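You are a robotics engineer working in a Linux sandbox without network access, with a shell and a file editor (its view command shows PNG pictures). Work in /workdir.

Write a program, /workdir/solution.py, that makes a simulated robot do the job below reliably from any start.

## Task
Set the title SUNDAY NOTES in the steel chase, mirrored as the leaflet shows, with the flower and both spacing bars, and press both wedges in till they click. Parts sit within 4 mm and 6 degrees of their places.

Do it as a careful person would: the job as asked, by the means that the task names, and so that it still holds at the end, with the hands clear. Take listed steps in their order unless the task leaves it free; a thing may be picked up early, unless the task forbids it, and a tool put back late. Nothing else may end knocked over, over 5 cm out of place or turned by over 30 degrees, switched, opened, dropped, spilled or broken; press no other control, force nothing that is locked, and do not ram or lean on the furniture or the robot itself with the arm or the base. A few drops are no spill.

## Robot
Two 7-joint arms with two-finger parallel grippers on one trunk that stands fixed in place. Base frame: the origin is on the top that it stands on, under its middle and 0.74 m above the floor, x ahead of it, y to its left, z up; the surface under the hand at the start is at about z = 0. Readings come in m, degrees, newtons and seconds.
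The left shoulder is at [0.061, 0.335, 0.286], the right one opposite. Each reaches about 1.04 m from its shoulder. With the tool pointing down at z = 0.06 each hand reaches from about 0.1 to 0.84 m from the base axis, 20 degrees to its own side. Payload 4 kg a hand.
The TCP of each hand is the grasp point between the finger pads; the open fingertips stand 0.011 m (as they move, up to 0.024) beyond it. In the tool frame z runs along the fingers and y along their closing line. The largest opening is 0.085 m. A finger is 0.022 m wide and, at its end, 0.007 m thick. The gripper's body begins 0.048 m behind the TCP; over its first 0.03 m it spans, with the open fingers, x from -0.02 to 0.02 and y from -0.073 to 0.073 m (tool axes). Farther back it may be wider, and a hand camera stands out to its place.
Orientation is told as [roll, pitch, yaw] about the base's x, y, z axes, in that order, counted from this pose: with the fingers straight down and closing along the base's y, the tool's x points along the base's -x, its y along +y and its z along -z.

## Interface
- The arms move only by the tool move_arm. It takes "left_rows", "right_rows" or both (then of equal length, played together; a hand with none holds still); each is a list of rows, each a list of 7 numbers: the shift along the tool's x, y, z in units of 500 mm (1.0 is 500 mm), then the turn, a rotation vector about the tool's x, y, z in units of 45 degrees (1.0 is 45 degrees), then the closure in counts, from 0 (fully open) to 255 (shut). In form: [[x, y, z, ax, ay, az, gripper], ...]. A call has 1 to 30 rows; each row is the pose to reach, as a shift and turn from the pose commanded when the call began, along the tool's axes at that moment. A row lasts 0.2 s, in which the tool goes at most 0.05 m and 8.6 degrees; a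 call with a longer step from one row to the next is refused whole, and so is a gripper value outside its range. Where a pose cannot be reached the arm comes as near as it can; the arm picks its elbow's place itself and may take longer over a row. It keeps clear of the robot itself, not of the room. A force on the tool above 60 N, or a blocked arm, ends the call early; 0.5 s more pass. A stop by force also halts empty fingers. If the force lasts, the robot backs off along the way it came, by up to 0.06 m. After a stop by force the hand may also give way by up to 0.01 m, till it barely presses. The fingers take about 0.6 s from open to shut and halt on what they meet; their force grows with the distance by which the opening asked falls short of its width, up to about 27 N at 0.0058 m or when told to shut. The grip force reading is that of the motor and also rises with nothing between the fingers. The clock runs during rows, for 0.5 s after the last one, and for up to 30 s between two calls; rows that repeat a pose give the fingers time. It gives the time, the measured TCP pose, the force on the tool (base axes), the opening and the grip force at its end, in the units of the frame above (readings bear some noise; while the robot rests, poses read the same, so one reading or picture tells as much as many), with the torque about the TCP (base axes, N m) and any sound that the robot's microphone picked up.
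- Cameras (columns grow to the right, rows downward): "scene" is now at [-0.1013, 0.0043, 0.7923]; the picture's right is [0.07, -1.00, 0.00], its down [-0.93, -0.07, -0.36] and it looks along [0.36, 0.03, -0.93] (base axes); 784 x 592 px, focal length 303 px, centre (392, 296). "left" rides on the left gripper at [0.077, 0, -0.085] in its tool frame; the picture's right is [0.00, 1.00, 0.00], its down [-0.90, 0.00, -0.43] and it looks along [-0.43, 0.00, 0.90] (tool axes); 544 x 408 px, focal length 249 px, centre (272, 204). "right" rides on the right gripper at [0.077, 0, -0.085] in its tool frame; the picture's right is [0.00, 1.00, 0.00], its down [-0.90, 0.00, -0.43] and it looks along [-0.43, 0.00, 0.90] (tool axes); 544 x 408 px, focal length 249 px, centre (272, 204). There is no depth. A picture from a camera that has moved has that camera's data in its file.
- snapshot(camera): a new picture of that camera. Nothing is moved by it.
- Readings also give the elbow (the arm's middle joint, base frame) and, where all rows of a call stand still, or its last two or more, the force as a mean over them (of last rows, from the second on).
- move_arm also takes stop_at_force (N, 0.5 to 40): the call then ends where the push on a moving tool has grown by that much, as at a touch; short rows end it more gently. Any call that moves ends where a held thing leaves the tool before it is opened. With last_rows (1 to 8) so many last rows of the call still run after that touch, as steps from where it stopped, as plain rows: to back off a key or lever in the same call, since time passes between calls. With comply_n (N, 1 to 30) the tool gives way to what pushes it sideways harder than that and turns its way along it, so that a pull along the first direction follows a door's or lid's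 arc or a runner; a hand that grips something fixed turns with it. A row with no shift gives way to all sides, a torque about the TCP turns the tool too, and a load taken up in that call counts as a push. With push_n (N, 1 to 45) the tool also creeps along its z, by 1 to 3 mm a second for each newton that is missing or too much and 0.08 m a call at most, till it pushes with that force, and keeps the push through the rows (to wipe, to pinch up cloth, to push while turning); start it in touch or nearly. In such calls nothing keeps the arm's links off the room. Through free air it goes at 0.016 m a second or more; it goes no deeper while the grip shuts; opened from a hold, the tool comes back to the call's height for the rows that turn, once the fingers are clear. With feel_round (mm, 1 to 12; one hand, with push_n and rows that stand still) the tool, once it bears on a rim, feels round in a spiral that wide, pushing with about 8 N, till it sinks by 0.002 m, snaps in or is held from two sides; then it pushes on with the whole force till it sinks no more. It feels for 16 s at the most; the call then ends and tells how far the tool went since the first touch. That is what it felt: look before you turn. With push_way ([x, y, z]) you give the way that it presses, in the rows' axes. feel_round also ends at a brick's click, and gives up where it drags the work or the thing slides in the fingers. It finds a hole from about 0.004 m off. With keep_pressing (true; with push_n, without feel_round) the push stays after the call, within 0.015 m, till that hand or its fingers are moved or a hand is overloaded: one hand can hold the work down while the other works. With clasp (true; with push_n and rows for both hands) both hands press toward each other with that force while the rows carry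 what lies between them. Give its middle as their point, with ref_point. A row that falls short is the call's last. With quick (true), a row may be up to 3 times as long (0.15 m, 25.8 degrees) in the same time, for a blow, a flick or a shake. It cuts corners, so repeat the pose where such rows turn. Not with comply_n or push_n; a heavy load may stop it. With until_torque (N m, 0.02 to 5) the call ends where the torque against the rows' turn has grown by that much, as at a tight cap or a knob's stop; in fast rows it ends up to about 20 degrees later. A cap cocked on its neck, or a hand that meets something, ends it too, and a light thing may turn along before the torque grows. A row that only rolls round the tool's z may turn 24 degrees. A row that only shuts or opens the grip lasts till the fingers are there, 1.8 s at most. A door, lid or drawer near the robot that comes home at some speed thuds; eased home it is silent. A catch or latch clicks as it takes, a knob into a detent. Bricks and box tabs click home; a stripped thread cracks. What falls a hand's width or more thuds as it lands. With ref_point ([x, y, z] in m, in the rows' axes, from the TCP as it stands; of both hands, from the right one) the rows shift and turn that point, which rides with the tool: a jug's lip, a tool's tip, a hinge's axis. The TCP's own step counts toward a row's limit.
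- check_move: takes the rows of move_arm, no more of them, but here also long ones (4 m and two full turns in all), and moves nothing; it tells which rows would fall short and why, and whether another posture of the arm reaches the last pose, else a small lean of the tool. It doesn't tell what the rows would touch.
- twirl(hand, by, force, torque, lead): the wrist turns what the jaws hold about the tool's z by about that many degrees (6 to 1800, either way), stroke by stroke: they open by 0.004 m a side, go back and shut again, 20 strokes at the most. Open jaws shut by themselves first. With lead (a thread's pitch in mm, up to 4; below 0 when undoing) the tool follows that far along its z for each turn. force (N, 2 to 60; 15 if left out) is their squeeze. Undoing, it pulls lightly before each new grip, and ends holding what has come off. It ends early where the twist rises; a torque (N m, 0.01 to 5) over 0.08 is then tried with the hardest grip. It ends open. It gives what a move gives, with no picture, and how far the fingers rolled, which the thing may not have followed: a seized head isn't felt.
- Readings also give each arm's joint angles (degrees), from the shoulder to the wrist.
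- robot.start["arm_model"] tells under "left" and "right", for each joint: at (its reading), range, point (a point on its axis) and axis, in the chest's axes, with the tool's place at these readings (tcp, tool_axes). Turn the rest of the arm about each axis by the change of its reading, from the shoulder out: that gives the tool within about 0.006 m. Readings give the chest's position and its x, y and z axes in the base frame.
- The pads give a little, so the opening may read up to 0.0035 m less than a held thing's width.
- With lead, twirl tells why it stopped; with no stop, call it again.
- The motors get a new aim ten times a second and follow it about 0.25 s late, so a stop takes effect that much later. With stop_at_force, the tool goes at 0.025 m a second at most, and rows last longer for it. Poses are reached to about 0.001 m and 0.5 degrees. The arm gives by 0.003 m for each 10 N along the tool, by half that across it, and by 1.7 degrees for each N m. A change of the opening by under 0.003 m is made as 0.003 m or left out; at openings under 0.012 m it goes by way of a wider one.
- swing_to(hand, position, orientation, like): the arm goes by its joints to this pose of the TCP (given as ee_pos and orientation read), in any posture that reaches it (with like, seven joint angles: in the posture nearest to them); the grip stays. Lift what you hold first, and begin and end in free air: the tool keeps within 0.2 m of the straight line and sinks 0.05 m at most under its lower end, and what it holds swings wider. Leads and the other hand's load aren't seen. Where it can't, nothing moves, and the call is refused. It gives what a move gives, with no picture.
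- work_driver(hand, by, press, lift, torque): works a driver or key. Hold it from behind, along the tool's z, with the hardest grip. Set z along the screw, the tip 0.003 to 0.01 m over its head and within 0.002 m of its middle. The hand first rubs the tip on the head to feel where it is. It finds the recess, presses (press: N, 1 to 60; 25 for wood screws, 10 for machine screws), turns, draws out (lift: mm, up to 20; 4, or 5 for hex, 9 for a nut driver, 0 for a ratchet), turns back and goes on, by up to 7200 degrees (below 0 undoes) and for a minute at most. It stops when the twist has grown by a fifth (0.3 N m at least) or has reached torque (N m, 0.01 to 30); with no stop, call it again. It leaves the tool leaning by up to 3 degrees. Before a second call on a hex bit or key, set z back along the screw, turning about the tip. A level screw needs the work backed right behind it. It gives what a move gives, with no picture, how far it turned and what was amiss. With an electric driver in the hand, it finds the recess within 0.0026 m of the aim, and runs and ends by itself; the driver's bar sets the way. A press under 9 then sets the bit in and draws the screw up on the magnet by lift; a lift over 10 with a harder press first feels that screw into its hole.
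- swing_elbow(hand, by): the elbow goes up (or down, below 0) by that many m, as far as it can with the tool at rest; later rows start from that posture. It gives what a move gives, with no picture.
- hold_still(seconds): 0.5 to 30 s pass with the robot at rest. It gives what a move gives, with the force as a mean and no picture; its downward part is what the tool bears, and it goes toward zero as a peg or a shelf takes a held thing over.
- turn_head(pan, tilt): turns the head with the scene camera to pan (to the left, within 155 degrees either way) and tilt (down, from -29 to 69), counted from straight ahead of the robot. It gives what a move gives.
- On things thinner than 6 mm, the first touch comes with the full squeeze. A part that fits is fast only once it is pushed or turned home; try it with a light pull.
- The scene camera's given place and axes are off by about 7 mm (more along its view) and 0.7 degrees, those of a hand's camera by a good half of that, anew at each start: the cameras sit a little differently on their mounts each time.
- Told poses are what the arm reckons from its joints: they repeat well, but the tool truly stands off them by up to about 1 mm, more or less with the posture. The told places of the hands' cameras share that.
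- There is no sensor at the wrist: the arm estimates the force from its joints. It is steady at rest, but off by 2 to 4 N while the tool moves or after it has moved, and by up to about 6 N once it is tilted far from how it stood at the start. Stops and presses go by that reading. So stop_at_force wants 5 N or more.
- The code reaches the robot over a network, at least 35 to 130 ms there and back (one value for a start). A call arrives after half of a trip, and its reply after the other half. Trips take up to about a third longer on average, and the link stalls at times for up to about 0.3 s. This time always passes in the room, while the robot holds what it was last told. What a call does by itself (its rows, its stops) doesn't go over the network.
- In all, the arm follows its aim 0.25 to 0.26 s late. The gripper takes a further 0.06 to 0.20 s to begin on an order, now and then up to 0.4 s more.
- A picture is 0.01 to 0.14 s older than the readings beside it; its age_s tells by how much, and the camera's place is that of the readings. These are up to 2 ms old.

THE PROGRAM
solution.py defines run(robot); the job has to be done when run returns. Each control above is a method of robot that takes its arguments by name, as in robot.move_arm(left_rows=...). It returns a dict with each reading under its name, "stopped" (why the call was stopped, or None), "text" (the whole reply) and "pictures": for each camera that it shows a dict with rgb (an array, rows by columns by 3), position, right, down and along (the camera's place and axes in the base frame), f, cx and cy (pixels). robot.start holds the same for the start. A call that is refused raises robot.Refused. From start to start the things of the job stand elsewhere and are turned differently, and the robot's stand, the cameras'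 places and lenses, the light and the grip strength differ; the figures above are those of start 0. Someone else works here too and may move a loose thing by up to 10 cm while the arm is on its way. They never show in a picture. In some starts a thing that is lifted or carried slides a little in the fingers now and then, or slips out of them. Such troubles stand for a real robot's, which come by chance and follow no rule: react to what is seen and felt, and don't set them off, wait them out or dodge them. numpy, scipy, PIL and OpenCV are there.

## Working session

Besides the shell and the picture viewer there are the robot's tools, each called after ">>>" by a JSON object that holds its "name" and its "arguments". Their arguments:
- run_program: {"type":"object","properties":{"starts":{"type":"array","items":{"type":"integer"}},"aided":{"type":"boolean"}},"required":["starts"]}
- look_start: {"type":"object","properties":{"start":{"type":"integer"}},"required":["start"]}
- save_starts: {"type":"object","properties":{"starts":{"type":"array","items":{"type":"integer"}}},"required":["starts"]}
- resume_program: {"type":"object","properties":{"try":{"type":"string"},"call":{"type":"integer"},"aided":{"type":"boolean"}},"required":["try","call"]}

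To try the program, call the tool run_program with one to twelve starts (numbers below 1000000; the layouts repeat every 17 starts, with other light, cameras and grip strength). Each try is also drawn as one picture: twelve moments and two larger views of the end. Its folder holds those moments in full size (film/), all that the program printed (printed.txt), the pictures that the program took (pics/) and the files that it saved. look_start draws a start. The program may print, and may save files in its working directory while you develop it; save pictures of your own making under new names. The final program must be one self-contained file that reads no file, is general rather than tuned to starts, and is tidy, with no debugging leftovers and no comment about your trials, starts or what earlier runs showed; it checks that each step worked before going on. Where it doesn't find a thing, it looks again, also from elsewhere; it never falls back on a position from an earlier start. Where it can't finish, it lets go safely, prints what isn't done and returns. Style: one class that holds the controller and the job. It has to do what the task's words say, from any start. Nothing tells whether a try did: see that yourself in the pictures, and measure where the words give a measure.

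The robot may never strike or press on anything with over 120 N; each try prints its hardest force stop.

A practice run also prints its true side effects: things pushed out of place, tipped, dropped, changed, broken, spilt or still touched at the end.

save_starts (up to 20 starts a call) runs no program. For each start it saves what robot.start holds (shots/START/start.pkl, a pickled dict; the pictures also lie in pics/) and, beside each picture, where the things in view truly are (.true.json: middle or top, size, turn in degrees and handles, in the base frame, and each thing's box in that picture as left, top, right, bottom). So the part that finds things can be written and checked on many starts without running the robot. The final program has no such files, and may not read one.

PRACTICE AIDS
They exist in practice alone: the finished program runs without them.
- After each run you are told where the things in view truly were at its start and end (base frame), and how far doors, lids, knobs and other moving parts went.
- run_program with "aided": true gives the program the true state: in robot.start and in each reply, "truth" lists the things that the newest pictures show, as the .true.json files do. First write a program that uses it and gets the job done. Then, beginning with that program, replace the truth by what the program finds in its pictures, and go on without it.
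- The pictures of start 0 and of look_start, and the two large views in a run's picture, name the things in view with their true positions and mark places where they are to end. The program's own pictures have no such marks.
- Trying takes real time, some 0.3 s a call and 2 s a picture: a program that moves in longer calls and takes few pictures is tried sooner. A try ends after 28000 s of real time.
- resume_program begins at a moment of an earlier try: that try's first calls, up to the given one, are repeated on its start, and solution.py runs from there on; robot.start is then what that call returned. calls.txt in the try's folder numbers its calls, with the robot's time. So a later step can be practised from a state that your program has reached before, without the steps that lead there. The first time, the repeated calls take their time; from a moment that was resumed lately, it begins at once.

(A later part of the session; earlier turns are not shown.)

```bash
cd /workdir && cat src/f_see.py src/g_hands.py
```

```text
    # ------------------------------------------------------------ looking

    def view(self, camera, picture=None):
        """A new picture, with the camera's true place, what of the robot hides it, and colours against the table's."""
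        if picture is None:
            self.call('snapshot', camera=camera)
            picture = self.state['pictures'][camera]
        view = make_view(picture)
        self.lenses[camera] = {'f': view.f, 'centre': view.centre, 'size': view.size}
        if camera == 'scene':
            view.cover = [*self.trunk_boxes()[:-1], *self.arm_boxes('left'), *self.arm_boxes('right')]
        else:
            view.tool = view.pose @ inv(CAMERA_MOUNT)
            self.camera_offsets[camera].append(self.tool(camera)[:3, 3] - view.tool[:3, 3])
            view.tool[:3, 3] += np.mean(self.camera_offsets[camera], 0)
            if camera not in self.mounts:
                self.mounts[camera] = camera_mount(view)[0]
            view.pose = view.tool @ self.mounts[camera]
            opening = self.load[camera].width if self.load[camera] else self.state[camera + '_grip_width']
            view.cover = [*self.trunk_boxes(), *gripper_boxes(view.tool, opening)]
        if camera not in self.colours:
            if self.chase is None:
                self.colours[camera] = table_colour(view, grid(np.arange(0, 0.55, 0.015), np.arange(-0.3, 0.3, 0.015), [0]))
            else:
                self.colours[camera] = table_colour(view, self.table_points(0.015), self.room_boxes())
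        view.logs, view.tones = view.logs - self.colours[camera], {}
        return view

    def table_points(self, spacing):
        return mapped(self.chase, grid(*[np.arange(low + spacing, high, spacing) for low, high in zip(*TABLE)], [0]))

    def sight_chase(self, hand):
        """Looks at the whole chase with a hand, whose own errors then go into its idea of where the chase is."""
        view = self.look_at('bar', self.chase @ shift(z=0.01), (0.2, 0.24, 0.28), [hand])
        found = view and find_chase(view)
        if found is None or apart(found, self.chase)[0] > 0.06 or apart(found, self.chase)[1] > 10:
            raise RuntimeError(f'the {hand} hand does not find the chase')
        self.chase = self.chases[hand] = self.fit_chase(view, found, 0.004)
        return view

    def fit_chase(self, view, pose, lengthwise, boxes=()):
        """The chase's pose in a view, near a given one; `lengthwise` tells how far it may stray along x."""
        sigma = np.array([lengthwise, 0.002, 0.0003, 0.002, 0.002, 0.02])
        pose, share = fit_edges([view], chase_edges, pose, sigma, (3, 3, 2, 2), [*self.part_boxes(), *boxes])
        if share < 0.3:
            raise RuntimeError('the chase does not show where it should')
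        return frame(at=pose[:3, 3]) @ turn('z', yaw_of(pose))

    def notice(self, view):
        """Brings the list of loose parts up to date with a picture."""
        boxes = self.room_boxes()
        found, old = find_parts(view, self.chase, boxes, self.seated_parts()), list(self.parts)
        for new in sorted(found, key=lambda part: not part.sure):
            alike = [part for part in (old if new.sure else self.parts) if colour_of(part.kind) == colour_of(new.kind)]
            twin = min(alike, key=lambda part: distance_to(part, new), default=None)
            if twin is None or distance_to(twin, new) > (0.004 if twin.sure and new.sure else 0.022):
                self.parts.append(Record(**vars(new), looks=0))
                continue
            old = [part for part in old if part is not twin]
            if (new.sure, 1.25 * new.quality) >= (twin.sure, twin.quality):
                vars(twin).update(vars(new))
        hiding = [*boxes, *[(part.pose, HALF_SIZES[part.kind], 0) for part in [*found, *self.seated_parts()]]]
        for part in old:
            poses = [shift(*step) @ part.pose for step in grid(*[(-0.012, 0.012)] * 2, [0])]
            near = view.f / norm(view.pose[:3, 3] - part.pose[:3, 3]) > LEAST_SCALE
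            if min(in_sight(view, part.kind, pose, boxes) for pose in poses) > 0.9:
                if near or (part.sure and in_sight(view, part.kind, part.pose, hiding) > 0.9):
                    self.parts = [kept for kept in self.parts if kept is not part]

    def look_at(self, kind, pose, distances=(0.17, 0.22), hands=HANDS):
        """Brings a hand's camera over a thing, as straight above it as may be. Returns the view, or None."""
        yaw, lean, slant, distance = grid(np.arange(0, 360, 30), (0, 15, -15, 30, -30, 45, 60), (8, 22, 33), distances).T
        sight = distance[:, None] * np.c_[-np.sin(np.radians(slant)), 0 * slant, np.cos(np.radians(slant))]
        tools = frame(at=pose[:3, 3]) @ turn('z', yaw) @ FINGERS_DOWN @ turn('y', lean) \
            @ frame(at=-CAMERA_MOUNT[:3, 3] - sight)
        costs = ((lean - slant) / 25) ** 2 + np.abs(lean) / 60 + 8 * distance + slant / 60
        choices = []
        for hand in hands:
            clear = self.hand_gap(hand, tools, hand_spheres(FULL_OPENING)) > 0.012
            fine = (index for index in np.argsort(costs) if clear[index] and len(self.free_postures(hand, tools[index]))
                    and self.would_show(hand, tools[index], kind, pose))
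            choices += [(costs[index] + self.toil(hand, tools[index]), hand, index) for index in islice(fine, 30)]
        for _, hand, index in sorted(choices)[:10]:
            self.opening[hand] = FULL_OPENING
            if self.travel(hand, tools[index]):
                return self.view(hand)
        return None

    def would_show(self, hand, tool, kind, pose):
        view = Record(pose=tool @ CAMERA_MOUNT, **self.lenses[hand], cover=gripper_boxes(tool, FULL_OPENING))
        boxes = [*self.trunk_boxes(), *self.room_boxes()]
        return all(in_sight(view, kind, shift(*step) @ pose, boxes) > 0.9 for step in grid(*[(-0.008, 0.008)] * 2, [0]))

    def examine(self, part):
        """Takes a close look at a part; another one, if that has not helped before."""
        part.looks += 1
        distances = ((0.17, 0.22), (0.2, 0.26), (0.15,))[part.looks % 3 - 1]
        view = self.look_at(part.kind, part.pose, distances) or self.look_at('block', part.pose)
        if view:
            self.notice(view)

    def survey(self):
        """Looks over the table with the head, both arms being out of the way."""
        for hand in HANDS:
            self.park(hand)
        view = self.view('scene')
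        view.pose = self.chase @ inv(self.scene_chase) @ view.pose
        self.notice(view)
        return view

    def comb(self):
        """Looks over the whole table with the hands' cameras, one place at a time, the least seen first."""
        places = mapped(self.chase, grid(np.arange(-0.6, 0.61, 0.15), np.arange(-0.28, 0.36, 0.12), [0.01]))
        while len(places):
            hidden = ~visible(self.overview, places, self.room_boxes())
            place = places[(norm(places - self.chase[:3, 3], axis=1) - 0.3 * hidden).argmin()]
            view = self.look_at('block', shift(*place), (0.26, 0.3))
            left = norm(places - place, axis=1) > 0.01
            if view:
                self.notice(view)
                left &= np.array([in_sight(view, 'bar', shift(*spot)) < 1 for spot in places])
                yield
            places = places[left]

    # ------------------------------------------------------------ taking and putting down

    def toil(self, hand, tool):
        """How much work it is to bring the tool to a pose; infinite where the arm cannot get there."""
        joints = self.free_postures(hand, tool)
        work = effort(self.joints(hand), joints) / 2 + strain(self.arms[hand], joints)
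        return work.min(initial=np.inf) + 0.4 * (other(hand) in self.busy)

    def holds(self, part, pose, grasps):
        """The grasps with which a hand can take a part that lies at a pose, the best first."""
        poses = [pose, pose @ turn('z', 180)] if part.kind in REVERSIBLE and pose[2, 2] > 0.7 else [pose]
        choices = []
        for hand, pose, grasp in product(HANDS, poses, grasps):
            tool = pose @ grasp.pose
            toil = self.toil(hand, tool)
            if toil == np.inf or not len(self.free_postures(hand, tool @ HOVER)):
                continue
            way = np.array([tool, tool @ shift(z=-0.015), tool @ HOVER])
            spare = next((spare for spare in (0.016, 0.008)
                          if self.hand_gap(hand, way, hand_spheres(grasp.width + spare), part).min() > 0.0002), None)
            standoff = spare and next((step for step in STANDOFFS if len(self.free_postures(hand, tool @ step))
                                       and self.hand_gap(hand, tool @ step, hand_spheres(0.05)) > 0.008), None)
            if standoff is not None:
                choices.append(Record(hand=hand, pose=pose, grasp=grasp, opening=grasp.width + spare,
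                                      standoff=standoff, cost=grasp.cost + toil + (spare < 0.01)))
        return sorted(choices, key=lambda hold: hold.cost)

    def can_put(self, hand, part, width, tools):
        return self.hand_gap(hand, np.array(tools), hand_spheres(width + 0.004), part).min() > 0 \
            and all(len(self.free_postures(hand, tool)) for tool in (tools[0], tools[-1]))

    def approach(self, holds):
        """Brings a hand near a part for the first of some holds to which there is a way, and returns that."""
        for hold in islice(holds, 8):
            tool, self.opening[hold.hand] = hold.pose @ hold.grasp.pose, hold.opening
            if self.travel(hold.hand, tool @ hold.standoff, [tool @ HOVER, tool]):
                return hold
        return None

    def take(self, part, hold):
        """Measures a part in two pictures, grips it and lifts it. Tells if it was as planned for."""
        hand, kind, grasp = hold.hand, part.kind, hold.grasp
        views, before = [self.view(hand)], part.pose
        self.notice(views[0])
        twins = (part.pose, part.pose @ turn('z', 180))[:1 + (kind in REVERSIBLE or kind == 'block')]
        pose = min(twins, key=lambda twin: apart(hold.pose, twin)[1])
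        if part.kind != kind or not any(part is known for known in self.parts) or apart(hold.pose, pose)[1] > 12:
            return False
        boxes = [*self.part_boxes(part), *self.rim_boxes()]
        starts = grid(*[(0, -0.003, 0.003)] * 2, [0]) if part.pose is before else [(0, 0, 0)]
        pose = fit_part(views, kind, pose, looseness(pose, 0.002, 0.05), boxes, starts)[0]
        self.go(hand, [levelled(kind, pose) @ grasp.pose @ HOVER])
        views.append(self.view(hand))
        pose = fit_part(views, kind, pose, looseness(pose, 0.004, 0.15), boxes)[0]
        pose, share = fit_part(views, kind, levelled(kind, pose), looseness(pose, 0.004, 1e-4), boxes)
        if share < 0.5:
            part.sure, part.quality = False, 0
            return False
        part.pose = pose = shift(z=max(0, -0.001 - corners_of(kind, pose)[:, 2].min())) @ pose
        tool = pose @ grasp.pose
        part.sure, part.quality = False, 0
        self.go(hand, [tool @ shift(z=-0.03)])
        self.go(hand, [tool], step=0.005, stop_at_force=12)
        self.set_opening(hand, 0)
        self.load[hand] = Record(kind=kind, width=grasp.width, pose=squared(inv(self.tool(hand)) @ pose))
        self.check_grip(hand)
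        self.parts = [known for known in self.parts if known is not part]
        self.go(hand, [shift(z=0.015) @ self.aim[hand]], step=0.008)
        self.check_grip(hand)
        return True

    def holding(self, hand):
        return -0.0055 < self.state[hand + '_grip_width'] - self.load[hand].width < 0.0045

    def check_grip(self, hand):
        if not self.holding(hand):
            raise RuntimeError(f'the {self.load[hand].kind} is not in the {hand} hand')

    def let_go(self, hand, spare):
        """Opens the fingers, draws them back and tells where the part was left."""
        load = self.load[hand]
        pose, self.load[hand] = self.tool(hand) @ load.pose, None
        self.set_opening(hand, load.width + spare)
        self.go(hand, [self.aim[hand] @ shift(z=-0.02)], step=0.01)
        return pose

    def free_spots(self, kind, skip=None):
        """Poses on the bare table with room for a part and a hand around them, the handiest first."""
        size = HALF_SIZES[kind] * (1, 1, 0) if kind == 'bar' else np.array([0.017, 0.017, 0])
        choices = grid(np.arange(-0.4, 0.41, 0.025), np.arange(-0.25, 0.21, 0.025), [0], np.arange(0, 360, 30))
        spots = self.chase @ frame(at=choices[:, :3]) @ turn('z', choices[:, 3])
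        points = mapped(spots, grid(np.linspace(-1, 1, 5), (-1, 1), [0]) * (size + (0.012, 0.012, 0)))
        pixels = project(self.overview, points)
        bare = visible(self.overview, points) & (np.abs(sample(tone(self.overview, 'blue'), pixels) - 0) < 0.13)
        boxes = [*self.part_boxes(skip), *self.rim_boxes(), (self.chase, (*POCKET, RIM), 0)]
        room = np.minimum(gap(points, 0, boxes), gap(points, 0.05, [*self.trunk_boxes(), *self.room_boxes()]))
        reach = np.array([norm(spots[:, :2, 3] - arm.points[1, :2], axis=1) for arm in self.arms.values()])
        awkward = np.maximum(0, np.abs(reach - 0.47) - 0.1)
        costs = norm(choices[:, :2], axis=1) + 4 * awkward.min(0) + awkward.max(0) - 4 * np.minimum(room, 0.04)
        fine = bare.all(1) & (room > 0.012)
        return spots[fine], costs[fine]

    def put_aside(self, hand, rests, wanted=lambda pose: True):
        """Puts the load on a free spot, turned like one of some rotations, such that the pose is a wanted one."""
        load = self.load[hand]
        for pose in islice(self.spots_for(hand, load, rests, None, wanted), 6):
            tool = pose @ inv(load.pose)
            if self.travel(hand, shift(z=0.025) @ tool, [tool]):
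                self.check_grip(hand)
                self.go(hand, [shift(z=0.008) @ tool])
                self.move(hand, [shift(z=-0.001) @ tool], step=0.002, stop_at_force=8)
                self.check_grip(hand)
                self.parts.append(Record(kind=load.kind, pose=pose, sure=False, quality=0, looks=0))
                self.let_go(hand, 0.016)
                return
        raise RuntimeError(f'no room to put the {load.kind} down')

    def spots_for(self, hand, load, rest, skip, wanted, start=None):
        """Poses on free spots, with a part's frame `rest` level, at which a hand can leave its load."""
        start = self.aim[hand] if start is None else start
        spots, costs = self.free_spots(load.kind, skip)
        poses = spots @ shift(z=np.abs(rest[:3, 2]) @ HALF_SIZES[load.kind]) @ inv(rest)
        tools = poses @ inv(load.pose)
        wrists = norm(tools[:, :3, 3] - WRIST_LENGTH * tools[:, :3, 2] - self.arms[hand].points[1], axis=1)
        costs = costs + apart(start, tools)[1] / 900 + 2 * np.maximum(0, np.abs(wrists - 0.5) - 0.13)
        fine = (poses[index] for index in np.argsort(costs)[:400]
                if self.can_put(hand, skip, load.width + 0.012, [shift(z=0.025) @ tools[index], tools[index] @ HOVER,
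                                                                 tools[index]]))
        return (pose for pose in islice(fine, 40) if wanted(pose))
```

```bash
cd /workdir && cat src/h_job.py src/z_run.py dev/trace.py dev/build.py
```

```text
    # ------------------------------------------------------------ the job

    def seated_parts(self):
        return [Record(kind=kind, pose=self.chase @ slot) for kind, slot in SLOTS[:self.seated]]

    def setting_holds(self, part, pose):
        """The ways to take a part such that it can go straight into the next slot of its kind."""
        kind, slot = next(entry for entry in SLOTS[self.seated:] if entry[0] == part.kind)
        way = self.chase @ slot @ np.array(way_in(kind))[[0, -1]]
        choices = [hold for hold in self.holds(part, pose, setting_grasps(kind, slot))
                   if self.can_put(hold.hand, part, hold.grasp.width, way @ hold.grasp.pose)]
        return sorted(choices, key=lambda hold: hold.cost + self.toil(hold.hand, way[0] @ hold.grasp.pose) / 2)

    def handy(self, part, pose):
        """Whether a part that lay at a pose could be set, or else rolled, from there."""
        if pose[2, 2] < 0.7:
            return bool(self.holds(part, pose, rolling_grasps(part.kind, pose)))
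        return part.kind == 'block' or bool(self.setting_holds(part, pose))

    def rearrange(self, part):
        """Puts a part on a free spot from where it can be set; one that is not face up is rolled if it can be."""
        plans = [(hold, np.eye(4)) for hold in self.holds(part, part.pose, moving_grasps(part.kind, part.pose))]
        if not face_up(part):
            rolls = self.holds(part, part.pose, rolling_grasps(part.kind, part.pose))
            plans = [(hold, turn('y', -90)) for hold in rolls] + plans
        for hold, roll in plans:
            hold.rest = hold.grasp.box @ roll
            hold.load = Record(kind=part.kind, width=hold.grasp.width, pose=squared(inv(hold.grasp.pose)))
        for wanted in (lambda pose: self.handy(part, pose), lambda pose: True):
            hold = self.approach(hold for hold, _ in plans[:20] if any(
                True for _ in self.spots_for(hold.hand, hold.load, hold.rest, part, wanted, hold.pose @ hold.grasp.pose)))
            if hold:
                if self.take(part, hold):
                    self.put_aside(hold.hand, hold.rest, wanted)
                return
        raise RuntimeError(f'no hand can take the {part.kind}')

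    def measure_load(self, hand, view):
        """Finds how the part lies in the fingers now."""
        load = self.load[hand]
        pose = view.tool @ load.pose
        starts = [pose[:3, :3] @ step for step in grid((0, -0.003, 0.003), [0], (0, -0.004))]
        pose, share = fit_part([view], load.kind, pose, np.array([0.003, 0.0007, 0.001, 0.01, 0.1, 0.01]), (), starts)
        if share < 0.45:
            raise RuntimeError(f'the {load.kind} has shifted in the hand')
        load.pose = inv(view.tool) @ pose

    def set_part(self, hand):
        """Carries the load into the next slot."""
        kind, slot = SLOTS[self.seated]
        load, way = self.load[hand], np.array(way_in(kind))
        tools = self.chase @ slot @ way @ inv(load.pose)
        if not self.travel(hand, tools[0], tools[-1:]):
            raise RuntimeError(f'no way to the slot of the {kind}')
        self.check_grip(hand)
        view = self.view(hand)
        self.measure_load(hand, view)
        self.chase = self.fit_chase(view, self.chases[hand], 0.0002, [(view.tool @ load.pose, HALF_SIZES[kind], 0.001)])
        tools = self.chase @ slot @ way @ inv(load.pose)
        self.go(hand, tools[1:2])
        for tool in tools[2:]:
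            stopped = self.move(hand, [tool], step=0.003, stop_at_force=15)
            if stopped and kind != 'wedge' and apart(tool, self.tool(hand))[0] > 0.003:
                raise RuntimeError(stopped)
        self.check_grip(hand)
        self.let_go(hand, 0.005)
        if kind == 'wedge':
            self.press_wedge(hand, slot)
        self.go(hand, [tools[0] @ shift(z=-0.012)])
        self.verify(hand, kind, slot)
        self.seated += 1

    def press_wedge(self, hand, slot):
        top = self.chase @ slot @ shift(z=HALF_SIZES['wedge'][2])
        tool = frame(self.aim[hand][:3, :3], top[:3, 3]) @ shift(z=-tip_reach(0.012))
        self.go(hand, [shift(z=0.025) @ tool])
        self.set_opening(hand, 0)
        self.move(hand, [shift(z=-0.002) @ tool], step=0.002, stop_at_force=8)
        for force in (15, 25, 35):
            self.call('move_arm', **self.rows(hand, [self.aim[hand]] * 6), push_n=force)
            self.aim[hand] = self.tool(hand)
        self.opening[hand] = 0.035

    def verify(self, hand, kind, slot):
        view = self.view(hand)
        pose = self.chase @ slot
        pose, share = fit_part([view], kind, pose, looseness(pose, 0.002, 0.05), self.part_boxes() + self.rim_boxes())
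        return offset(self.chase @ slot, pose), share

    def choose(self, kind):
        """A loose part of a kind, or a block that lies so that its sign does not show."""
        searches = chain([None], self.searches())
        for _ in searches:
            while True:
                sure = [part for part in self.parts if part.sure and part.kind == kind]
                vague = [part for part in self.parts if not part.sure and part.looks < 3
                         and colour_of(part.kind) == colour_of(kind)]
                if sure:
                    return min(sure, key=lambda part: (not face_up(part), apart(self.chase, part.pose)[0]))
                if not vague:
                    break
                here = next((self.aim[hand] for hand in self.busy), self.chase)
                self.examine(min(vague, key=lambda part: (part.looks, part.kind != kind, apart(here, part.pose)[0])))
            for part in self.parts:
                if part.sure and part.kind == 'block' and kind in OUTLINES:
                    return part
        raise RuntimeError(f'the {kind} is nowhere to be seen')

    def searches(self):
        yield self.survey()
        yield from self.comb()

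    def advance(self):
        """Does the next thing that has to be done."""
        kind = SLOTS[self.seated][0]
        bed = [(self.chase, (*OUTSIDE, 1), 0)]
        strays = [part for part in self.parts if gap(corners_of(part.kind, part.pose), 0, bed) < 0.008
                  and (part.sure or part.looks < 3)]
        part = strays[0] if strays else self.choose(kind)
        if not part.sure or (part.quality < CLOSE_LOOK and not face_up(part) and part.looks < 2):
            return self.examine(part)
        holds = self.setting_holds(part, part.pose) if part.kind == kind and face_up(part) and len(strays) < 2 else []
        if holds and holds[0].hand not in self.chases:
            return self.notice(self.sight_chase(holds[0].hand))
        hold = self.approach(hold for hold in holds if hold.hand in self.chases)
        if not hold:
            self.rearrange(part)
        elif self.take(part, hold):
            self.set_part(hold.hand)

    def recover(self):
        """After a mishap: gets the hand clear and empty, and notes where a lost part may lie."""
        for hand in self.busy:
            self.aim[hand], load = self.tool(hand), self.load[hand]
            if load and not self.holding(hand):
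                pose = resting(load.kind, np.eye(4), (self.aim[hand] @ load.pose)[:3, 3])
                self.parts.append(Record(kind=load.kind, pose=pose, sure=False, quality=0, looks=0))
                self.load[hand] = None
                self.set_opening(hand, load.width + 0.008)
            self.move(hand, [self.raised(hand, self.aim[hand])], step=0.015)
            if self.load[hand]:
                up = (self.aim[hand] @ load.pose @ QUARTER_TURNS)[:, 2, 2]
                self.put_aside(hand, QUARTER_TURNS[up.argmax()])

    def get_bearings(self):
        """Finds the chase and the leaflet, calibrates the cameras and looks over the table."""
        pictures = self.robot.start['pictures']
        view = self.view('scene', pictures['scene'])
        self.chase = find_chase(view)
        self.leaflet = find_leaflet(view, self.chase)[0]
        for hand in HANDS:
            self.view(hand, pictures[hand])
        for hand in HANDS:
            self.park(hand)
        self.overview = self.view('scene')
        self.chase = self.scene_chase = find_chase(self.overview)
        self.leaflet = find_leaflet(self.overview, self.chase)[0]
        view = self.sight_chase(min(HANDS, key=lambda hand: self.toil(hand, self.chase @ shift(z=0.1) @ FINGERS_DOWN)))
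        correction = self.chase @ inv(self.scene_chase)
        self.leaflet, self.overview.pose = correction @ self.leaflet, correction @ self.overview.pose
        self.notice(self.overview)
        self.notice(view)

    def work(self):
        self.get_bearings()
        for _ in range(150):
            if self.seated == len(SLOTS) or self.mishaps > 12:
                break
            try:
                self.advance()
            except (RuntimeError, self.robot.Refused) as trouble:
                print('Trouble:', trouble)
                self.mishaps += 1
                self.recover()
        for hand in HANDS:
            self.park(hand)


def run(robot):
    Typesetter(robot).work()
import pickle, time, traceback, os
np.set_printoptions(suppress=True,linewidth=200,precision=1)
NAMES={'letter %s block'%k.lower():k for k in WIDTHS}; NAMES.update({'flower block':'*','spacing bar':'bar','locking wedge':'wedge'})
LOG=open('trace.txt','w')
def log(*a): print(*a,file=LOG,flush=True)
class Dev(Typesetter):
    n=0; views=[]
    def t(self): return '%4.0f'%self.state['time_s']
    def call(self,name,**k):
        r=super().call(name,**k)
        extra={key:v for key,v in self.state.items() if 'sound' in key or 'hear' in key}
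        if 'push_n' in k or (self.seated>13 and 'stop_at_force' in k): h=[x for x in HANDS if x+'_rows' in k][0]; log(self.t(),'   push',k.get('push_n'),'z %.1f'%(1e3*self.state[h+'_ee_pos'][2]),np.array(self.state[h+'_force']),[x for x in self.state if x not in self.robot.start],self.state['text'][-150:] if 'push_n' in k else '')
        if r or extra: log(self.t(),'   !',name,(r or '')[:70],extra or '')
        for key in extra: del self.state[key]
        return r
    def view(self,camera,picture=None):
        v=super().view(camera,picture)
        if picture is None: self.n+=1; picture=self.state['pictures'][camera]
        v.n=self.n
        pickle.dump(dict(pic=picture,pose=v.pose,tool=getattr(v,'tool',None),cover=v.cover,colour=self.colours[camera],chase=self.chase,leaflet=self.leaflet,seated=self.seated,parts=self.parts,load=self.load,camera=camera),open('v%03d.pkl'%self.n,'wb'))
        return v
    def rel(self,pose): return (inv(self.chase)@pose)[:3,3]*1e3
    def notice(self,view):
        super().notice(view); log(self.t(),'  v%d:'%view.n,' '.join(p.kind+('' if p.sure else '?') for p in self.parts))
    def examine(self,part):
        log(self.t(),'examine',part.kind,self.rel(part.pose),part.looks); super().examine(part)
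    def swing(self,hand,stops):
        t=self.state['time_s']; super().swing(hand,stops); log(self.t(),'  swing',hand,'%.0f s'%(self.state['time_s']-t))
    def take(self,part,hold):
        g=hold.pose@hold.grasp.pose
        log(self.t(),'take',part.kind,hold.hand,self.rel(part.pose),'lean %.0f cost %.1f'%(np.degrees(np.arccos(min(1,-g[2,2]))),hold.cost))
        r=super().take(part,hold)
        log(self.t(),'  taken',r,'v%d'%self.n,part.pose[:3,3]*1e3,'tilt %.1f'%np.degrees(np.arccos(min(1,np.abs(part.pose[2,:3]).max()))),'width %.1f'%(1e3*self.state[hold.hand+'_grip_width'])); return r
    def put_aside(self,hand,*a):
        super().put_aside(hand,*a); log(self.t(),'  put aside',self.rel(self.parts[-1].pose))
    def measure_load(self,hand,view):
        a=self.load[hand].pose; super().measure_load(hand,view); o=offset(a,self.load[hand].pose); log(self.t(),'  v%d load moved'%view.n,o[:3]*1e3,np.degrees(o[3:]))
    def fit_chase(self,view,pose,*b):
        r=super().fit_chase(view,pose,*b); o=offset(pose,r); log(self.t(),'  v%d chase'%view.n,o[:3]*1e3,'%.2f'%np.degrees(o[5])); return r
    def move(self,hand,corners,*a,**k):
        r=super().move(hand,corners,*a,**k); l=self.load[hand]
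        if l and k.get('stop_at_force')==15 and l.kind in ('bar','wedge'):
            o=offset(self.chase@SLOTS[self.seated][1],self.tool(hand)@l.pose); log(self.t(),'    at',o[:3]*1e3,np.degrees(o[3:]),'force',np.array(self.state[hand+'_force'])@self.chase[:3,:3])
        return r
    def let_go(self,hand,spare):
        f=np.array(self.state[hand+'_force']); p=super().let_go(hand,spare); o=offset(self.chase@SLOTS[self.seated][1],p)
        if norm(o[:3])<0.02: log(self.t(),'  let go',o[:3]*1e3,np.degrees(o[3:]),'force',f@self.chase[:3,:3])
        return p
    def verify(self,*a):
        r=super().verify(*a); log(self.t(),'  verify',r[0][:3]*1e3,np.degrees(r[0][3:]),round(r[1],2)); return r
    def recover(self):
        log(self.t(),'TROUBLE',traceback.format_exc().splitlines()[-1][:90],[l.split()[-1] for l in traceback.format_exc().splitlines() if l.startswith('  File')][1:]); super().recover()
def run(robot):
    d=Dev(robot)
    try: d.work()
    except Exception: log(traceback.format_exc()); print(traceback.format_exc()[-600:])
    print('seated',d.seated,'time',d.t(),'pictures',d.n,'cpu %.0f'%time.process_time())
import sys, glob
# build.py [dev tail files...]: final build without arguments
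s=''.join(open(f).read() for f in sorted(glob.glob('/workdir/src/[a-y]_*.py')))
if len(sys.argv)>1:
    for f in sys.argv[1:]: s+='\n\n'+open(f).read()
else: s+=open('/workdir/src/z_run.py').read()
compile(s,'solution.py','exec')
open('/workdir/solution.py','w').write(s); print(len(s.splitlines()),'lines')
```

```bash
cd /workdir && cat src/d_vision.py src/d_vparts.py
```

```text
# ---------------------------------------------------------------- pictures

def make_view(picture):
    rot = Rotation.from_matrix(np.transpose([picture['right'], picture['down'], picture['along']])).as_matrix()
    logs = np.log(cv2.GaussianBlur(picture['rgb'].astype(np.float32), (0, 0), 0.7) + 5)
    return Record(pose=frame(rot, picture['position']), f=picture['f'], logs=logs, cover=[], tones={},
                  centre=np.array([picture['cx'], picture['cy']]) - 0.5, size=np.array(logs.shape[1::-1]))


def tone(view, name):
    if name not in view.tones:
        view.tones[name] = view.logs @ np.float32(TONES[name])
    return view.tones[name]


def project(view, points):
    local = (points - view.pose[:3, 3]) @ view.pose[:3, :3]
    return local[..., :2] / np.maximum(local[..., 2:], 1e-3) * view.f + view.centre


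def ground(view, pixels, height):
    """Where the rays through some pixels come down to a given height."""
    flat = (np.asarray(pixels) - view.centre) / view.f
    rays = flat @ view.pose[:3, :2].T + view.pose[:3, 2]
    return view.pose[:3, 3] + rays * (height - view.pose[2, 3]) / np.minimum(rays[..., 2:], -1e-3)


def sample(image, pixels):
    return map_coordinates(image, [pixels[..., 1], pixels[..., 0]], order=1, mode='nearest')


def visible(view, points, boxes=()):
    """Which points lie in the picture, hidden neither by the robot nor by one of the boxes."""
    pixels, eye = project(view, points), view.pose[:3, 3]
    seen = ((pixels > 2) & (pixels < view.size - 3)).all(-1)
    for pose, half, rounding in [*view.cover, *boxes]:
        start, ray = (eye - pose[:3, 3]) @ pose[:3, :3], (points - eye) @ pose[:3, :3] + 1e-12
        middle, width = -start / ray, np.add(half, rounding) / np.abs(ray)
        enter, leave = (middle - width).max(-1), (middle + width).min(-1)
        seen &= (enter > leave) | (enter > 0.995) | (leave < 0)
    return seen


def table_colour(view, points, boxes=()):
    """The commonest colour at some points of the table."""
    pixels = np.round(project(view, points[visible(view, points, boxes)])).astype(int)
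    logs = view.logs[pixels[:, 1], pixels[:, 0]]
    hues = logs - logs.mean(1, keepdims=True)
    alike = norm(hues[:, None] - hues[::max(1, len(hues) // 100)], axis=2) < 0.05
    return np.median(logs[alike[:, alike.sum(0).argmax()]], 0)


def rectangle(low, high, height=0.0):
    return np.array([(low[0], low[1], height), (high[0], low[1], height),
                     (high[0], high[1], height), (low[0], high[1], height)])


def along(segments, spacing, margin=0.1):
    """Points and directions along line segments."""
    points, ways = [], []
    for start, end in segments:
        count = max(1, int(round(norm(end - start) / spacing)))
        points.append(start + np.outer(margin + (1 - 2 * margin) * (np.arange(count) + 0.5) / count, end - start))
        ways.append(np.tile(unit(end - start), (count, 1)))
    return np.concatenate(points), np.concatenate(ways)


def around(corners, spacing):
    return along(zip(corners, np.roll(corners, -1, 0)), spacing)


def silhouette(view, pose, corners):
    """The corners of a convex body that bound it in a view, counter-clockwise as seen."""
    pixels = project(view, mapped(pose, corners)).astype(np.float32)
    return corners[cv2.convexHull(pixels, clockwise=True, returnPoints=False)[:, 0]]


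def find_edges(view, pose, name, points, ways, reach):
    """For model points, the nearby picture edges where a tone is higher on the left: pixels, normals, strengths."""
    pixels = project(view, mapped(pose, points))
    tangents = unit(project(view, mapped(pose, points + 1e-4 * ways)) - pixels)
    normals = tangents[:, ::-1] * (1, -1)
    steps = np.arange(-reach - 1.5, reach + 1.51, 0.5)
    lines = pixels[:, None] + normals[:, None] * steps[:, None]
    strip = np.float32(lines[:, :, None] + tangents[:, None, None] * [[-1], [0], [1]]).reshape(len(lines), -1, 2)
    logs = cv2.remap(view.logs, strip, None, cv2.INTER_LINEAR, borderMode=cv2.BORDER_REPLICATE)
    logs = logs.reshape(len(lines), -1, 3, 3).mean(2)
    profile, rows = logs @ TONES[name], np.arange(len(lines))[:, None]
    slope = profile[:, 2:] - profile[:, :-2]
    rough = (slope * (1 - 0.3 * (steps[1:-1] / reach) ** 2))[:, 2:-2].argmax(1)[:, None] + 2
    colours = np.exp(logs)
    change = colours[:, 2:] - colours[:, :-2]
    steepness = (change * change[rows, rough]).sum(-1)
    best = rough - 2 + steepness[rows, np.clip(rough + np.arange(-2, 3), 1, slope.shape[1] - 2)].argmax(1)[:, None]
    before, peak, after = steepness[rows, np.clip(best + np.arange(-1, 2), 0, slope.shape[1] - 1)].T
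    fine = np.clip(0.25 * (before - after) / np.minimum(before - 2 * peak + after, -1e-9), -0.5, 0.5)
    return pixels + normals * (steps[best[:, 0] + 1] + fine)[:, None], normals, slope[rows, rough][:, 0]


def fit_edges(views, model, pose, sigma, reaches, boxes=(), prior=None):
    """Moves a model till its edges lie on those in the pictures.

    model(view, pose) lists (tone, points, directions); sigma tells how far the pose may stray from the prior, along
    and about the prior's axes. Returns the pose and the share of the points in sight that lie on an edge.
    """
    prior = pose if prior is None else prior
    for reach in reaches:
        sets, total = [], 0
        for view in views:
            for name, points, ways in model(view, pose):
                seen = visible(view, mapped(pose, points), boxes)
                if not seen.any():
                    continue
                pixels, normals, strength = find_edges(view, pose, name, points[seen], ways[seen], reach)
                clear = strength > WEAKEST_EDGE
                sets.append((view, points[seen][clear], pixels[clear], normals[clear]))
                total += seen.sum()
        if total < 8:
            return pose, 0.0
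        for _ in range(3):
            trials = np.concatenate([[pose], pose @ PROBES])
            misses = np.concatenate([((project(view, mapped(trials, points)) - pixels) * normals).sum(-1)
                                     for view, points, pixels, normals in sets], 1)
            strays = offset(prior, trials) / sigma
            weights = 1 / np.sqrt(1 + (misses[0] / max(0.5, reach / 4)) ** 2) / max(1.0, reach / 3)
            errors = np.concatenate([misses * weights, strays], 1)
            pose = pose @ nudge(-1e-5 * np.linalg.lstsq((errors[1:] - errors[0]).T, errors[0], rcond=None)[0])
    return pose, (np.abs(misses[0]) < 1.0).sum() / total


PROBES = nudge(1e-5 * np.eye(6))
WEAKEST_EDGE = 0.025


def camera_mount(view):
    """A hand camera's true place on the tool, from how it sees the open gripper."""
    points, ways = along(np.concatenate([GRIPPER_EDGES[:, ::-1], GRIPPER_EDGES * (1, -1, 1)]), 0.001)
    view = Record(**{**vars(view), 'pose': CAMERA_MOUNT, 'cover': []})
    normals = unit(project(view, points + 1e-4 * ways) - project(view, points))[:, ::-1] * (3, -3)
    shifts = grid(*[np.arange(-0.0135, 0.014, 0.0015)] * 3)
    pixels = project(view, points[::2] + shifts[:, None])
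    dark = cv2.GaussianBlur(tone(view, 'dark'), (0, 0), 1.3)
    contrast = np.clip(sample(dark, pixels + normals[::2]) - sample(dark, pixels - normals[::2]), -0.5, 0.7)
    pose, share = fit_edges([view], lambda *_: [('dark', points, ways)], shift(*shifts[contrast.mean(1).argmax()]),
                            np.array([0.005] * 3 + [0.006] * 3), (5, 3, 2, 2), prior=np.eye(4))
    return inv(pose) @ CAMERA_MOUNT, share


def chase_edges(view, pose):
    body = np.concatenate([rectangle(np.negative(OUTSIDE), OUTSIDE, height) for height in (0, RIM)])
    return [('blue', *around(silhouette(view, pose, body), 0.004)),
            ('dark', *around(rectangle(np.negative(POCKET), POCKET, RIM), 0.004)),
            *[('red', *around(rectangle(*mark, RIM), 0.004)) for mark in RED_MARKS]]


def find_chase(view):
    """The chase in a wide view: a dark grey rectangle on the table's colour, with red marks at one end."""
    places = grid(np.arange(-0.1, 1.0, 0.004), np.arange(-0.8, 0.8, 0.004), [0.01]).reshape(-1, 400, 3)
    blue, light = (sample(tone(view, name), project(view, places)) for name in ('blue', 'light'))
    seen = visible(view, places)
    steel = np.float32(seen & (blue > 0.12) & (light < -0.2))
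    table = np.float32(seen & (np.abs(blue) < 0.12) & (light > -0.5))
    patch = grid(*[np.arange(-32, 33) * 0.004] * 2, [0]).reshape(65, 65, 3)
    best = (0, None)
    for yaw in range(0, 180, 6):
        beyond = (np.abs(mapped(turn('z', -yaw), patch)[..., :2]) - OUTSIDE).max(-1)
        inner, outer = np.float32(beyond < 0), np.float32((beyond > 0.004) & (beyond < 0.02))
        score = cv2.filter2D(steel, -1, inner / inner.sum()) * cv2.filter2D(table, -1, outer / outer.sum())
        if score.max() > best[0]:
            best = score.max(), shift(*places.reshape(-1, 3)[score.argmax(), :2]) @ turn('z', yaw)
    if best[0] < 0.3:
        return None
    sigma = np.array([0.01, 0.01, 0.002, 0.003, 0.003, 0.1])
    fits = [fit_edges([view], chase_edges, best[1] @ turn('z', yaw), sigma, (3, 2))[0] for yaw in (0, 180)]
    marks = np.concatenate([around(rectangle(*mark, RIM), 0.004)[0] for mark in RED_MARKS])
    return max(fits, key=lambda pose: sample(tone(view, 'red'), project(view, mapped(pose, marks))).mean())


def find_leaflet(view, chase):
    """The pose of the middle of the leaflet's lower edge; its y axis points behind the leaflet."""
    lean = turn('x', 90 - LEAFLET_LEAN)
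    points, ways = around(mapped(lean, rectangle((-LEAFLET_WIDTH / 2, 0), (LEAFLET_WIDTH / 2, LEAFLET_LENGTH))), 0.02)
    inward = 0.008 * np.cross(lean[:3, 2], ways)
    guesses = grid(np.arange(-0.25, 0.25, 0.008), np.arange(0.1, 0.4, 0.008), [0], np.arange(-30, 31, 3))
    poses = chase @ frame(at=guesses[:, :3]) @ turn('z', guesses[:, 3])
    inside, outside = (sample(tone(view, 'paper'), project(view, mapped(poses, points + side * inward)))
                       for side in (1, -1))
    score = np.clip(inside - outside, -0.2, 0.4).mean(1)
    return fit_edges([view], lambda *_: [('paper', points, ways)], poses[score.argmax()],
                     np.array([0.02, 0.02, 0.002, 0.01, 0.01, 0.1]), (4, 3, 2))


# ---------------------------------------------------------------- finding parts

def colour_of(kind):
    return {'bar': 'blue', 'wedge': 'red'}.get(kind, 'wood')


@cache
def body(kind):
    """Corners of a part; those of a block without its raised sign."""
    half = HALF_SIZES[kind]
    top, bottom = (rectangle(-half, half, side * half[2]) for side in (1, -1))
    if kind == 'wedge':
        return np.concatenate([top, bottom + (0, 0, CHAMFER[2]), bottom - np.sign(bottom) * (*CHAMFER[:2], 0)])
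    return np.concatenate([top - (0, 0, RELIEF * (kind != 'bar')), bottom])


@cache
def sign_of(kind):
    """A block's sign: points and directions along its outline, and the block's face at 10 and 1 pixels a millimetre."""
    loops = [np.array([point.split(',') for point in loop.split()], int) for loop in OUTLINES[kind].split('/')]
    face = np.full((10 * WIDTHS[kind], 320), 255, np.uint8)
    cv2.fillPoly(face, [loop[:, ::-1] + (160, 5 * WIDTHS[kind]) for loop in loops], 0)
    small = cv2.resize(np.float32(face), None, fx=0.1, fy=0.1, interpolation=cv2.INTER_AREA)
    corners = [np.c_[1e-4 * loop, np.full(len(loop), HALF_SIZES[kind][2])] for loop in loops]
    sides = [side for loop in corners for side in zip(loop, np.roll(loop, -1, 0)) if norm(side[1] - side[0]) > 0.0012]
    points, ways = along(sides, 0.0015)
    return Record(points=points, ways=ways, face=face, small=cv2.GaussianBlur(small, (3, 3), 0))


def part_edges(kind):
    def model(view, pose):
        edges = [(colour_of(kind), *around(silhouette(view, pose, body(kind)), 0.004 if kind == 'bar' else 0.002))]
        eye = (inv(pose) @ view.pose)[:3, 3]
        if kind in OUTLINES and unit(eye)[2] > 0.4:
            points, ways = sign_of(kind).points, sign_of(kind).ways
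            facing = (np.cross(ways, (0, 0, 1)) * (eye - points)).sum(1) > 0
            edges.append(('red' if kind == '*' else 'dark', points - np.outer(facing, (0, 0, RELIEF)), ways))
        return edges
    return model


def looseness(pose, rise, tilt):
    """How far a resting part may stray along and about its own axes."""
    upright = np.abs(pose[2, :3]) > 0.7
    return np.concatenate([np.where(upright, rise, 0.006), np.where(upright, 0.3, tilt)])


def fit_part(views, kind, pose, sigma, boxes=(), starts=((0, 0, 0),)):
    """A part's pose from its edges and the share of them that fit, the best of some shifted first guesses."""
    reach = max(3, round(0.003 * views[0].f / norm(views[0].pose[:3, 3] - pose[:3, 3])))
    fits = [fit_edges(views, part_edges(kind), shift(*start) @ pose, sigma, (reach, 3, 2, 2), boxes, pose)
            for start in starts]
    return max(fits, key=lambda fit: round(fit[1], 1))


def levelled(kind, pose):
    """The pose without tilts that are too small to tell."""
    up = np.where(np.abs(pose[2, :3]) * HALF_SIZES[kind] < 0.0013, 0, pose[2, :3])
    return pose @ frame(Rotation.align_vectors([pose[2, :3]], [up])[0].as_matrix())


def resting(kind, rot, place):
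    """The pose of a part that lies on the table or on a board, turned as given."""
    return frame(rot[..., :3, :3], (place[0], place[1], BOARD / 2 + np.abs(rot[2, :3]) @ HALF_SIZES[kind]))


def read_sign(view, place):
    """The likeliest kinds and poses of a block that stands upright near a place."""
    patch = 0.001 * grid(np.arange(-32, 33), np.arange(-35, 36), [0])
    poses = shift(place[0], place[1], 0.024) @ turn('z', np.arange(0, 360, 10))
    images = np.float32(sample(tone(view, 'light'), project(view, mapped(poses, patch)))).reshape(-1, 65, 71)
    guesses = []
    for kind in OUTLINES:
        face = sign_of(kind).small
        scores = np.array([cv2.matchTemplate(image, face, cv2.TM_CCOEFF_NORMED) for image in images])
        scores = scores[:18] if kind in REVERSIBLE else scores
        for _ in range(3):
            yaw, *corner = np.unravel_index(scores.argmax(), scores.shape)
            middle = 0.001 * (corner + (np.array(face.shape) - (65, 71)) / 2)
            guesses.append((scores.max(), kind, poses[yaw] @ shift(*middle, -0.0105)))
            scores[np.arange(yaw - 3, yaw + 4) % len(scores)] = 0
    guesses.sort(key=lambda guess: -guess[0])
    return [(kind, pose) for score, kind, pose in guesses[:5] if score > max(0.4, guesses[0][0] - 0.12)]


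def sign_match(view, kind, pose):
    """The correlation between a picture and the look of a block's face."""
    half = HALF_SIZES[kind]
    points = grid(*[np.arange(0.0004 - size, size - 0.0003, 0.0004) for size in half[:2]], [half[2] - RELIEF])
    points = points[visible(view, mapped(pose, points))]
    if len(points) < 1000:
        return 0.0
    rays = (inv(pose) @ view.pose)[:3, 3] - points
    places = points + half + np.multiply.outer(np.linspace(0, RELIEF, 4), rays / np.maximum(rays[:, 2:], 1e-3))
    expected = sample(sign_of(kind).face, 1e4 * places[..., 1::-1]).min(0)
    return np.nan_to_num(np.corrcoef(expected, sample(tone(view, 'light'), project(view, mapped(pose, points))))[0, 1])


def in_sight(view, kind, pose, boxes=()):
    """The share of a part that a view would show, and none if it looks at it too flatly."""
    points = mapped(pose, grid(np.linspace(-1, 1, 5), (-1, 0, 1), (-1, 1)) * HALF_SIZES[kind])
    return visible(view, points, boxes).mean() * (unit(view.pose[:3, 3] - pose[:3, 3])[2] > 0.55)


def shadow(view, chart, kind, pose):
    """The polygon that a part covers on the chart of the table, in its cells."""
    places = ground(view, project(view, mapped(pose, body(kind))), CHART_HEIGHT)
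    return cv2.convexHull(np.float32(mapped(inv(chart), places)[:, 1::-1] / CHART_CELL))[:, 0]


def match_outline(view, chart, votes, kind, place):
    """The likeliest poses of a part whose colour shows near a place; votes is 1 for that colour and -1 for others."""
    reach = 65 if kind == 'bar' else 26
    middle = mapped(inv(chart), [place])[0, 1::-1] / CHART_CELL
    window = cv2.getRectSubPix(votes, (2 * reach + 1, 2 * reach + 1), tuple(middle))
    guesses = []
    for side in RESTING_SIDES[kind]:
        for yaw in range(0, 180, 4 if kind == 'bar' else 10):
            pose = resting(kind, turn('z', yaw) @ turn(*side), place)
            corners = shadow(view, chart, kind, pose)
            low = np.floor(corners.min(0))
            stamp = np.zeros(np.minimum(corners.max(0) - low + 2, 2 * reach).astype(int)[::-1], np.float32)
            cv2.fillConvexPoly(stamp, np.int32(np.round(16 * (corners - low))), 1, shift=4)
            _, score, _, corner = cv2.minMaxLoc(cv2.matchTemplate(window, stamp, cv2.TM_CCORR))
            slide = (corner + middle - reach - low)[::-1] * CHART_CELL
            guesses.append((score, side, yaw, shift(*chart[:3, :2] @ slide) @ pose))
    guesses.sort(key=lambda guess: -guess[0])
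    chosen = []
    for score, side, yaw, pose in guesses:
        new = all(side != taken[0] or abs((yaw - taken[1] + 90) % 180 - 90) > 45 for taken in chosen)
        if new and guesses[0][0] - score <= 0.4 * abs(guesses[0][0]):
            chosen.append((side, yaw, pose))
    return [pose for *_, pose in chosen]


def inkiness(view, pose, points, boxes=()):
    """How much some points of a block look like its sign rather than like wood or the table."""
    points = mapped(pose, points)
    pixels = project(view, points[visible(view, points, boxes)])
    dark, wood, red = (sample(tone(view, name), pixels) for name in ('dark', 'wood', 'red'))
    return np.mean(((dark > 0.3) & (wood < 0.1)) | (red > 0.6)) if len(pixels) > 10 else 0.15


def identify(view, chart, votes, kind, place, boxes):
    """The part that shows near a place: its kind and pose, whether these are sure, and how good the view was."""
    sight = view.pose[:3, 3] - place
    scale = view.f / norm(sight)

    def fitted(name, pose):
        pose, share = fit_part([view], name, pose, looseness(pose, 0.002, 0.1), boxes)
        match = sign_match(view, name, pose) if name in OUTLINES else share
        part = Record(kind=name, pose=pose, fits=share > 0.55 and match > 0.7, merit=match + share / 4,
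                      quality=scale * unit(sight)[2] ** 2)
        part.sure = part.fits and in_sight(view, name, pose, boxes) > 0.85
        part.merit += 0.15 * (name == 'bar' and face_up(part))
        if name == 'block':
            face = 0.001 * grid(np.arange(-6, 7, 2), np.arange(-10, 11, 2), [10.7])
            part.merit += inkiness(view, pose, face, [(pose @ shift(z=-0.002), HALF_SIZES[name] - (0, 0, 0.002), 0)])
            part.sure &= part.quality > CLOSE_LOOK and inkiness(view, frame(at=pose[:3, 3]), face * (1, 0.6, 1)) < 0.2
        return part

    if scale < LEAST_SCALE:
        return Record(kind=kind, pose=match_outline(view, chart, votes, kind, place)[0], sure=False, quality=0)
    if kind == 'block':
        fits = [fit for fit in (fitted(*guess) for guess in read_sign(view, place)) if fit.fits]
        if fits:
            return max(fits, key=lambda fit: fit.merit)
    poses = match_outline(view, chart, votes, kind, place)
    if kind != 'bar':
        poses += [pose @ turn('x', 180) for pose in poses if abs(pose[2, 2]) < 0.5]
    return max((fitted(kind, pose) for pose in poses), key=lambda fit: fit.merit)


def blobs(mask):
    """The connected pieces of a mask, largest first, each as the indices of its cells."""
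    _, labels, stats, _ = cv2.connectedComponentsWithStats(mask)
    cells = np.argwhere(labels)
    order = 1 + np.argsort(-stats[1:, cv2.CC_STAT_AREA])
    return [cells[labels[tuple(cells.T)] == label] for label in order[:40]]


def colour_masks(view, places, seen):
    """Which cells of the chart show a block, a wedge or a bar."""
    pixels = np.float32(project(view, places))
    wood, red, blue = (cv2.remap(tone(view, name), pixels, None, cv2.INTER_LINEAR) for name in ('wood', 'red', 'blue'))
    wooden, reddish = np.uint8(seen & (wood > 0.22) & (red < 0.55) & (wood > 1.4 * red)), np.uint8(seen & (red > 0.55))
    for cells in blobs(reddish):
        if len(cells) * CHART_CELL ** 2 < FLOWER_AREA:
            wooden[tuple(cells.T)], reddish[tuple(cells.T)] = 1, 0
    wooden = cv2.morphologyEx(wooden, cv2.MORPH_CLOSE, cv2.getStructuringElement(cv2.MORPH_ELLIPSE, (9, 9)))
    wooden = cv2.morphologyEx(wooden, cv2.MORPH_OPEN, np.ones((5, 5)))
    for cells in blobs(wooden):
        if cells.min() < 10 or (wooden.shape - cells).min() < 10:
            wooden[tuple(cells.T)] = 0
    return {'wedge': reddish, 'block': wooden, 'bar': np.uint8(seen & (blue > 0.65))}


def find_parts(view, chase, boxes, known=()):
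    """All parts that show on the table, except in or behind some boxes; known parts are left out too."""
    chart = chase @ shift(*TABLE[0], CHART_HEIGHT)
    places = mapped(chart, grid(*[np.arange(0, high - low, CHART_CELL) for low, high in zip(*TABLE)], [0]))
    places = places.reshape(int(np.ceil((TABLE[1][0] - TABLE[0][0]) / CHART_CELL)), -1, 3)
    marks = [(chase @ shift(*np.mean(mark, 0), RIM), (*np.ptp(mark, axis=0) / 2, 0), 0.004) for mark in RED_MARKS]
    coarse = places[1::3, 1::3]
    seen = visible(view, coarse, [*boxes, *marks]) & (unit(view.pose[:3, 3] - coarse)[..., 2] > 0.4)
    seen = cv2.erode(cv2.resize(np.uint8(seen), places.shape[1::-1], interpolation=cv2.INTER_NEAREST), None) > 0
    masks, parts = colour_masks(view, places, seen), []

    def strike(part):
        corners = np.int32(np.round(shadow(view, chart, part.kind, part.pose)))
        for mask in masks.values():
            cv2.fillConvexPoly(mask, corners, 0)
            cv2.polylines(mask, [corners], True, 0, 3)

    for part in known:
        strike(part)
    for kind, mask in masks.items():
        for _ in range(20):
            cells = next(iter(blobs(mask)), [])
            if len(cells) * CHART_CELL ** 2 < LEAST_AREA[kind]:
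                break
            cell = cells[norm(cells - cells.mean(0), axis=1).argmin()]
            votes = np.float32(seen * (2.0 * mask - 1))
            parts.append(identify(view, chart, votes, kind, places[tuple(cell)], boxes))
            strike(parts[-1])
            cv2.circle(mask, cell[::-1].tolist(), 4, 0, -1)
    return parts
```

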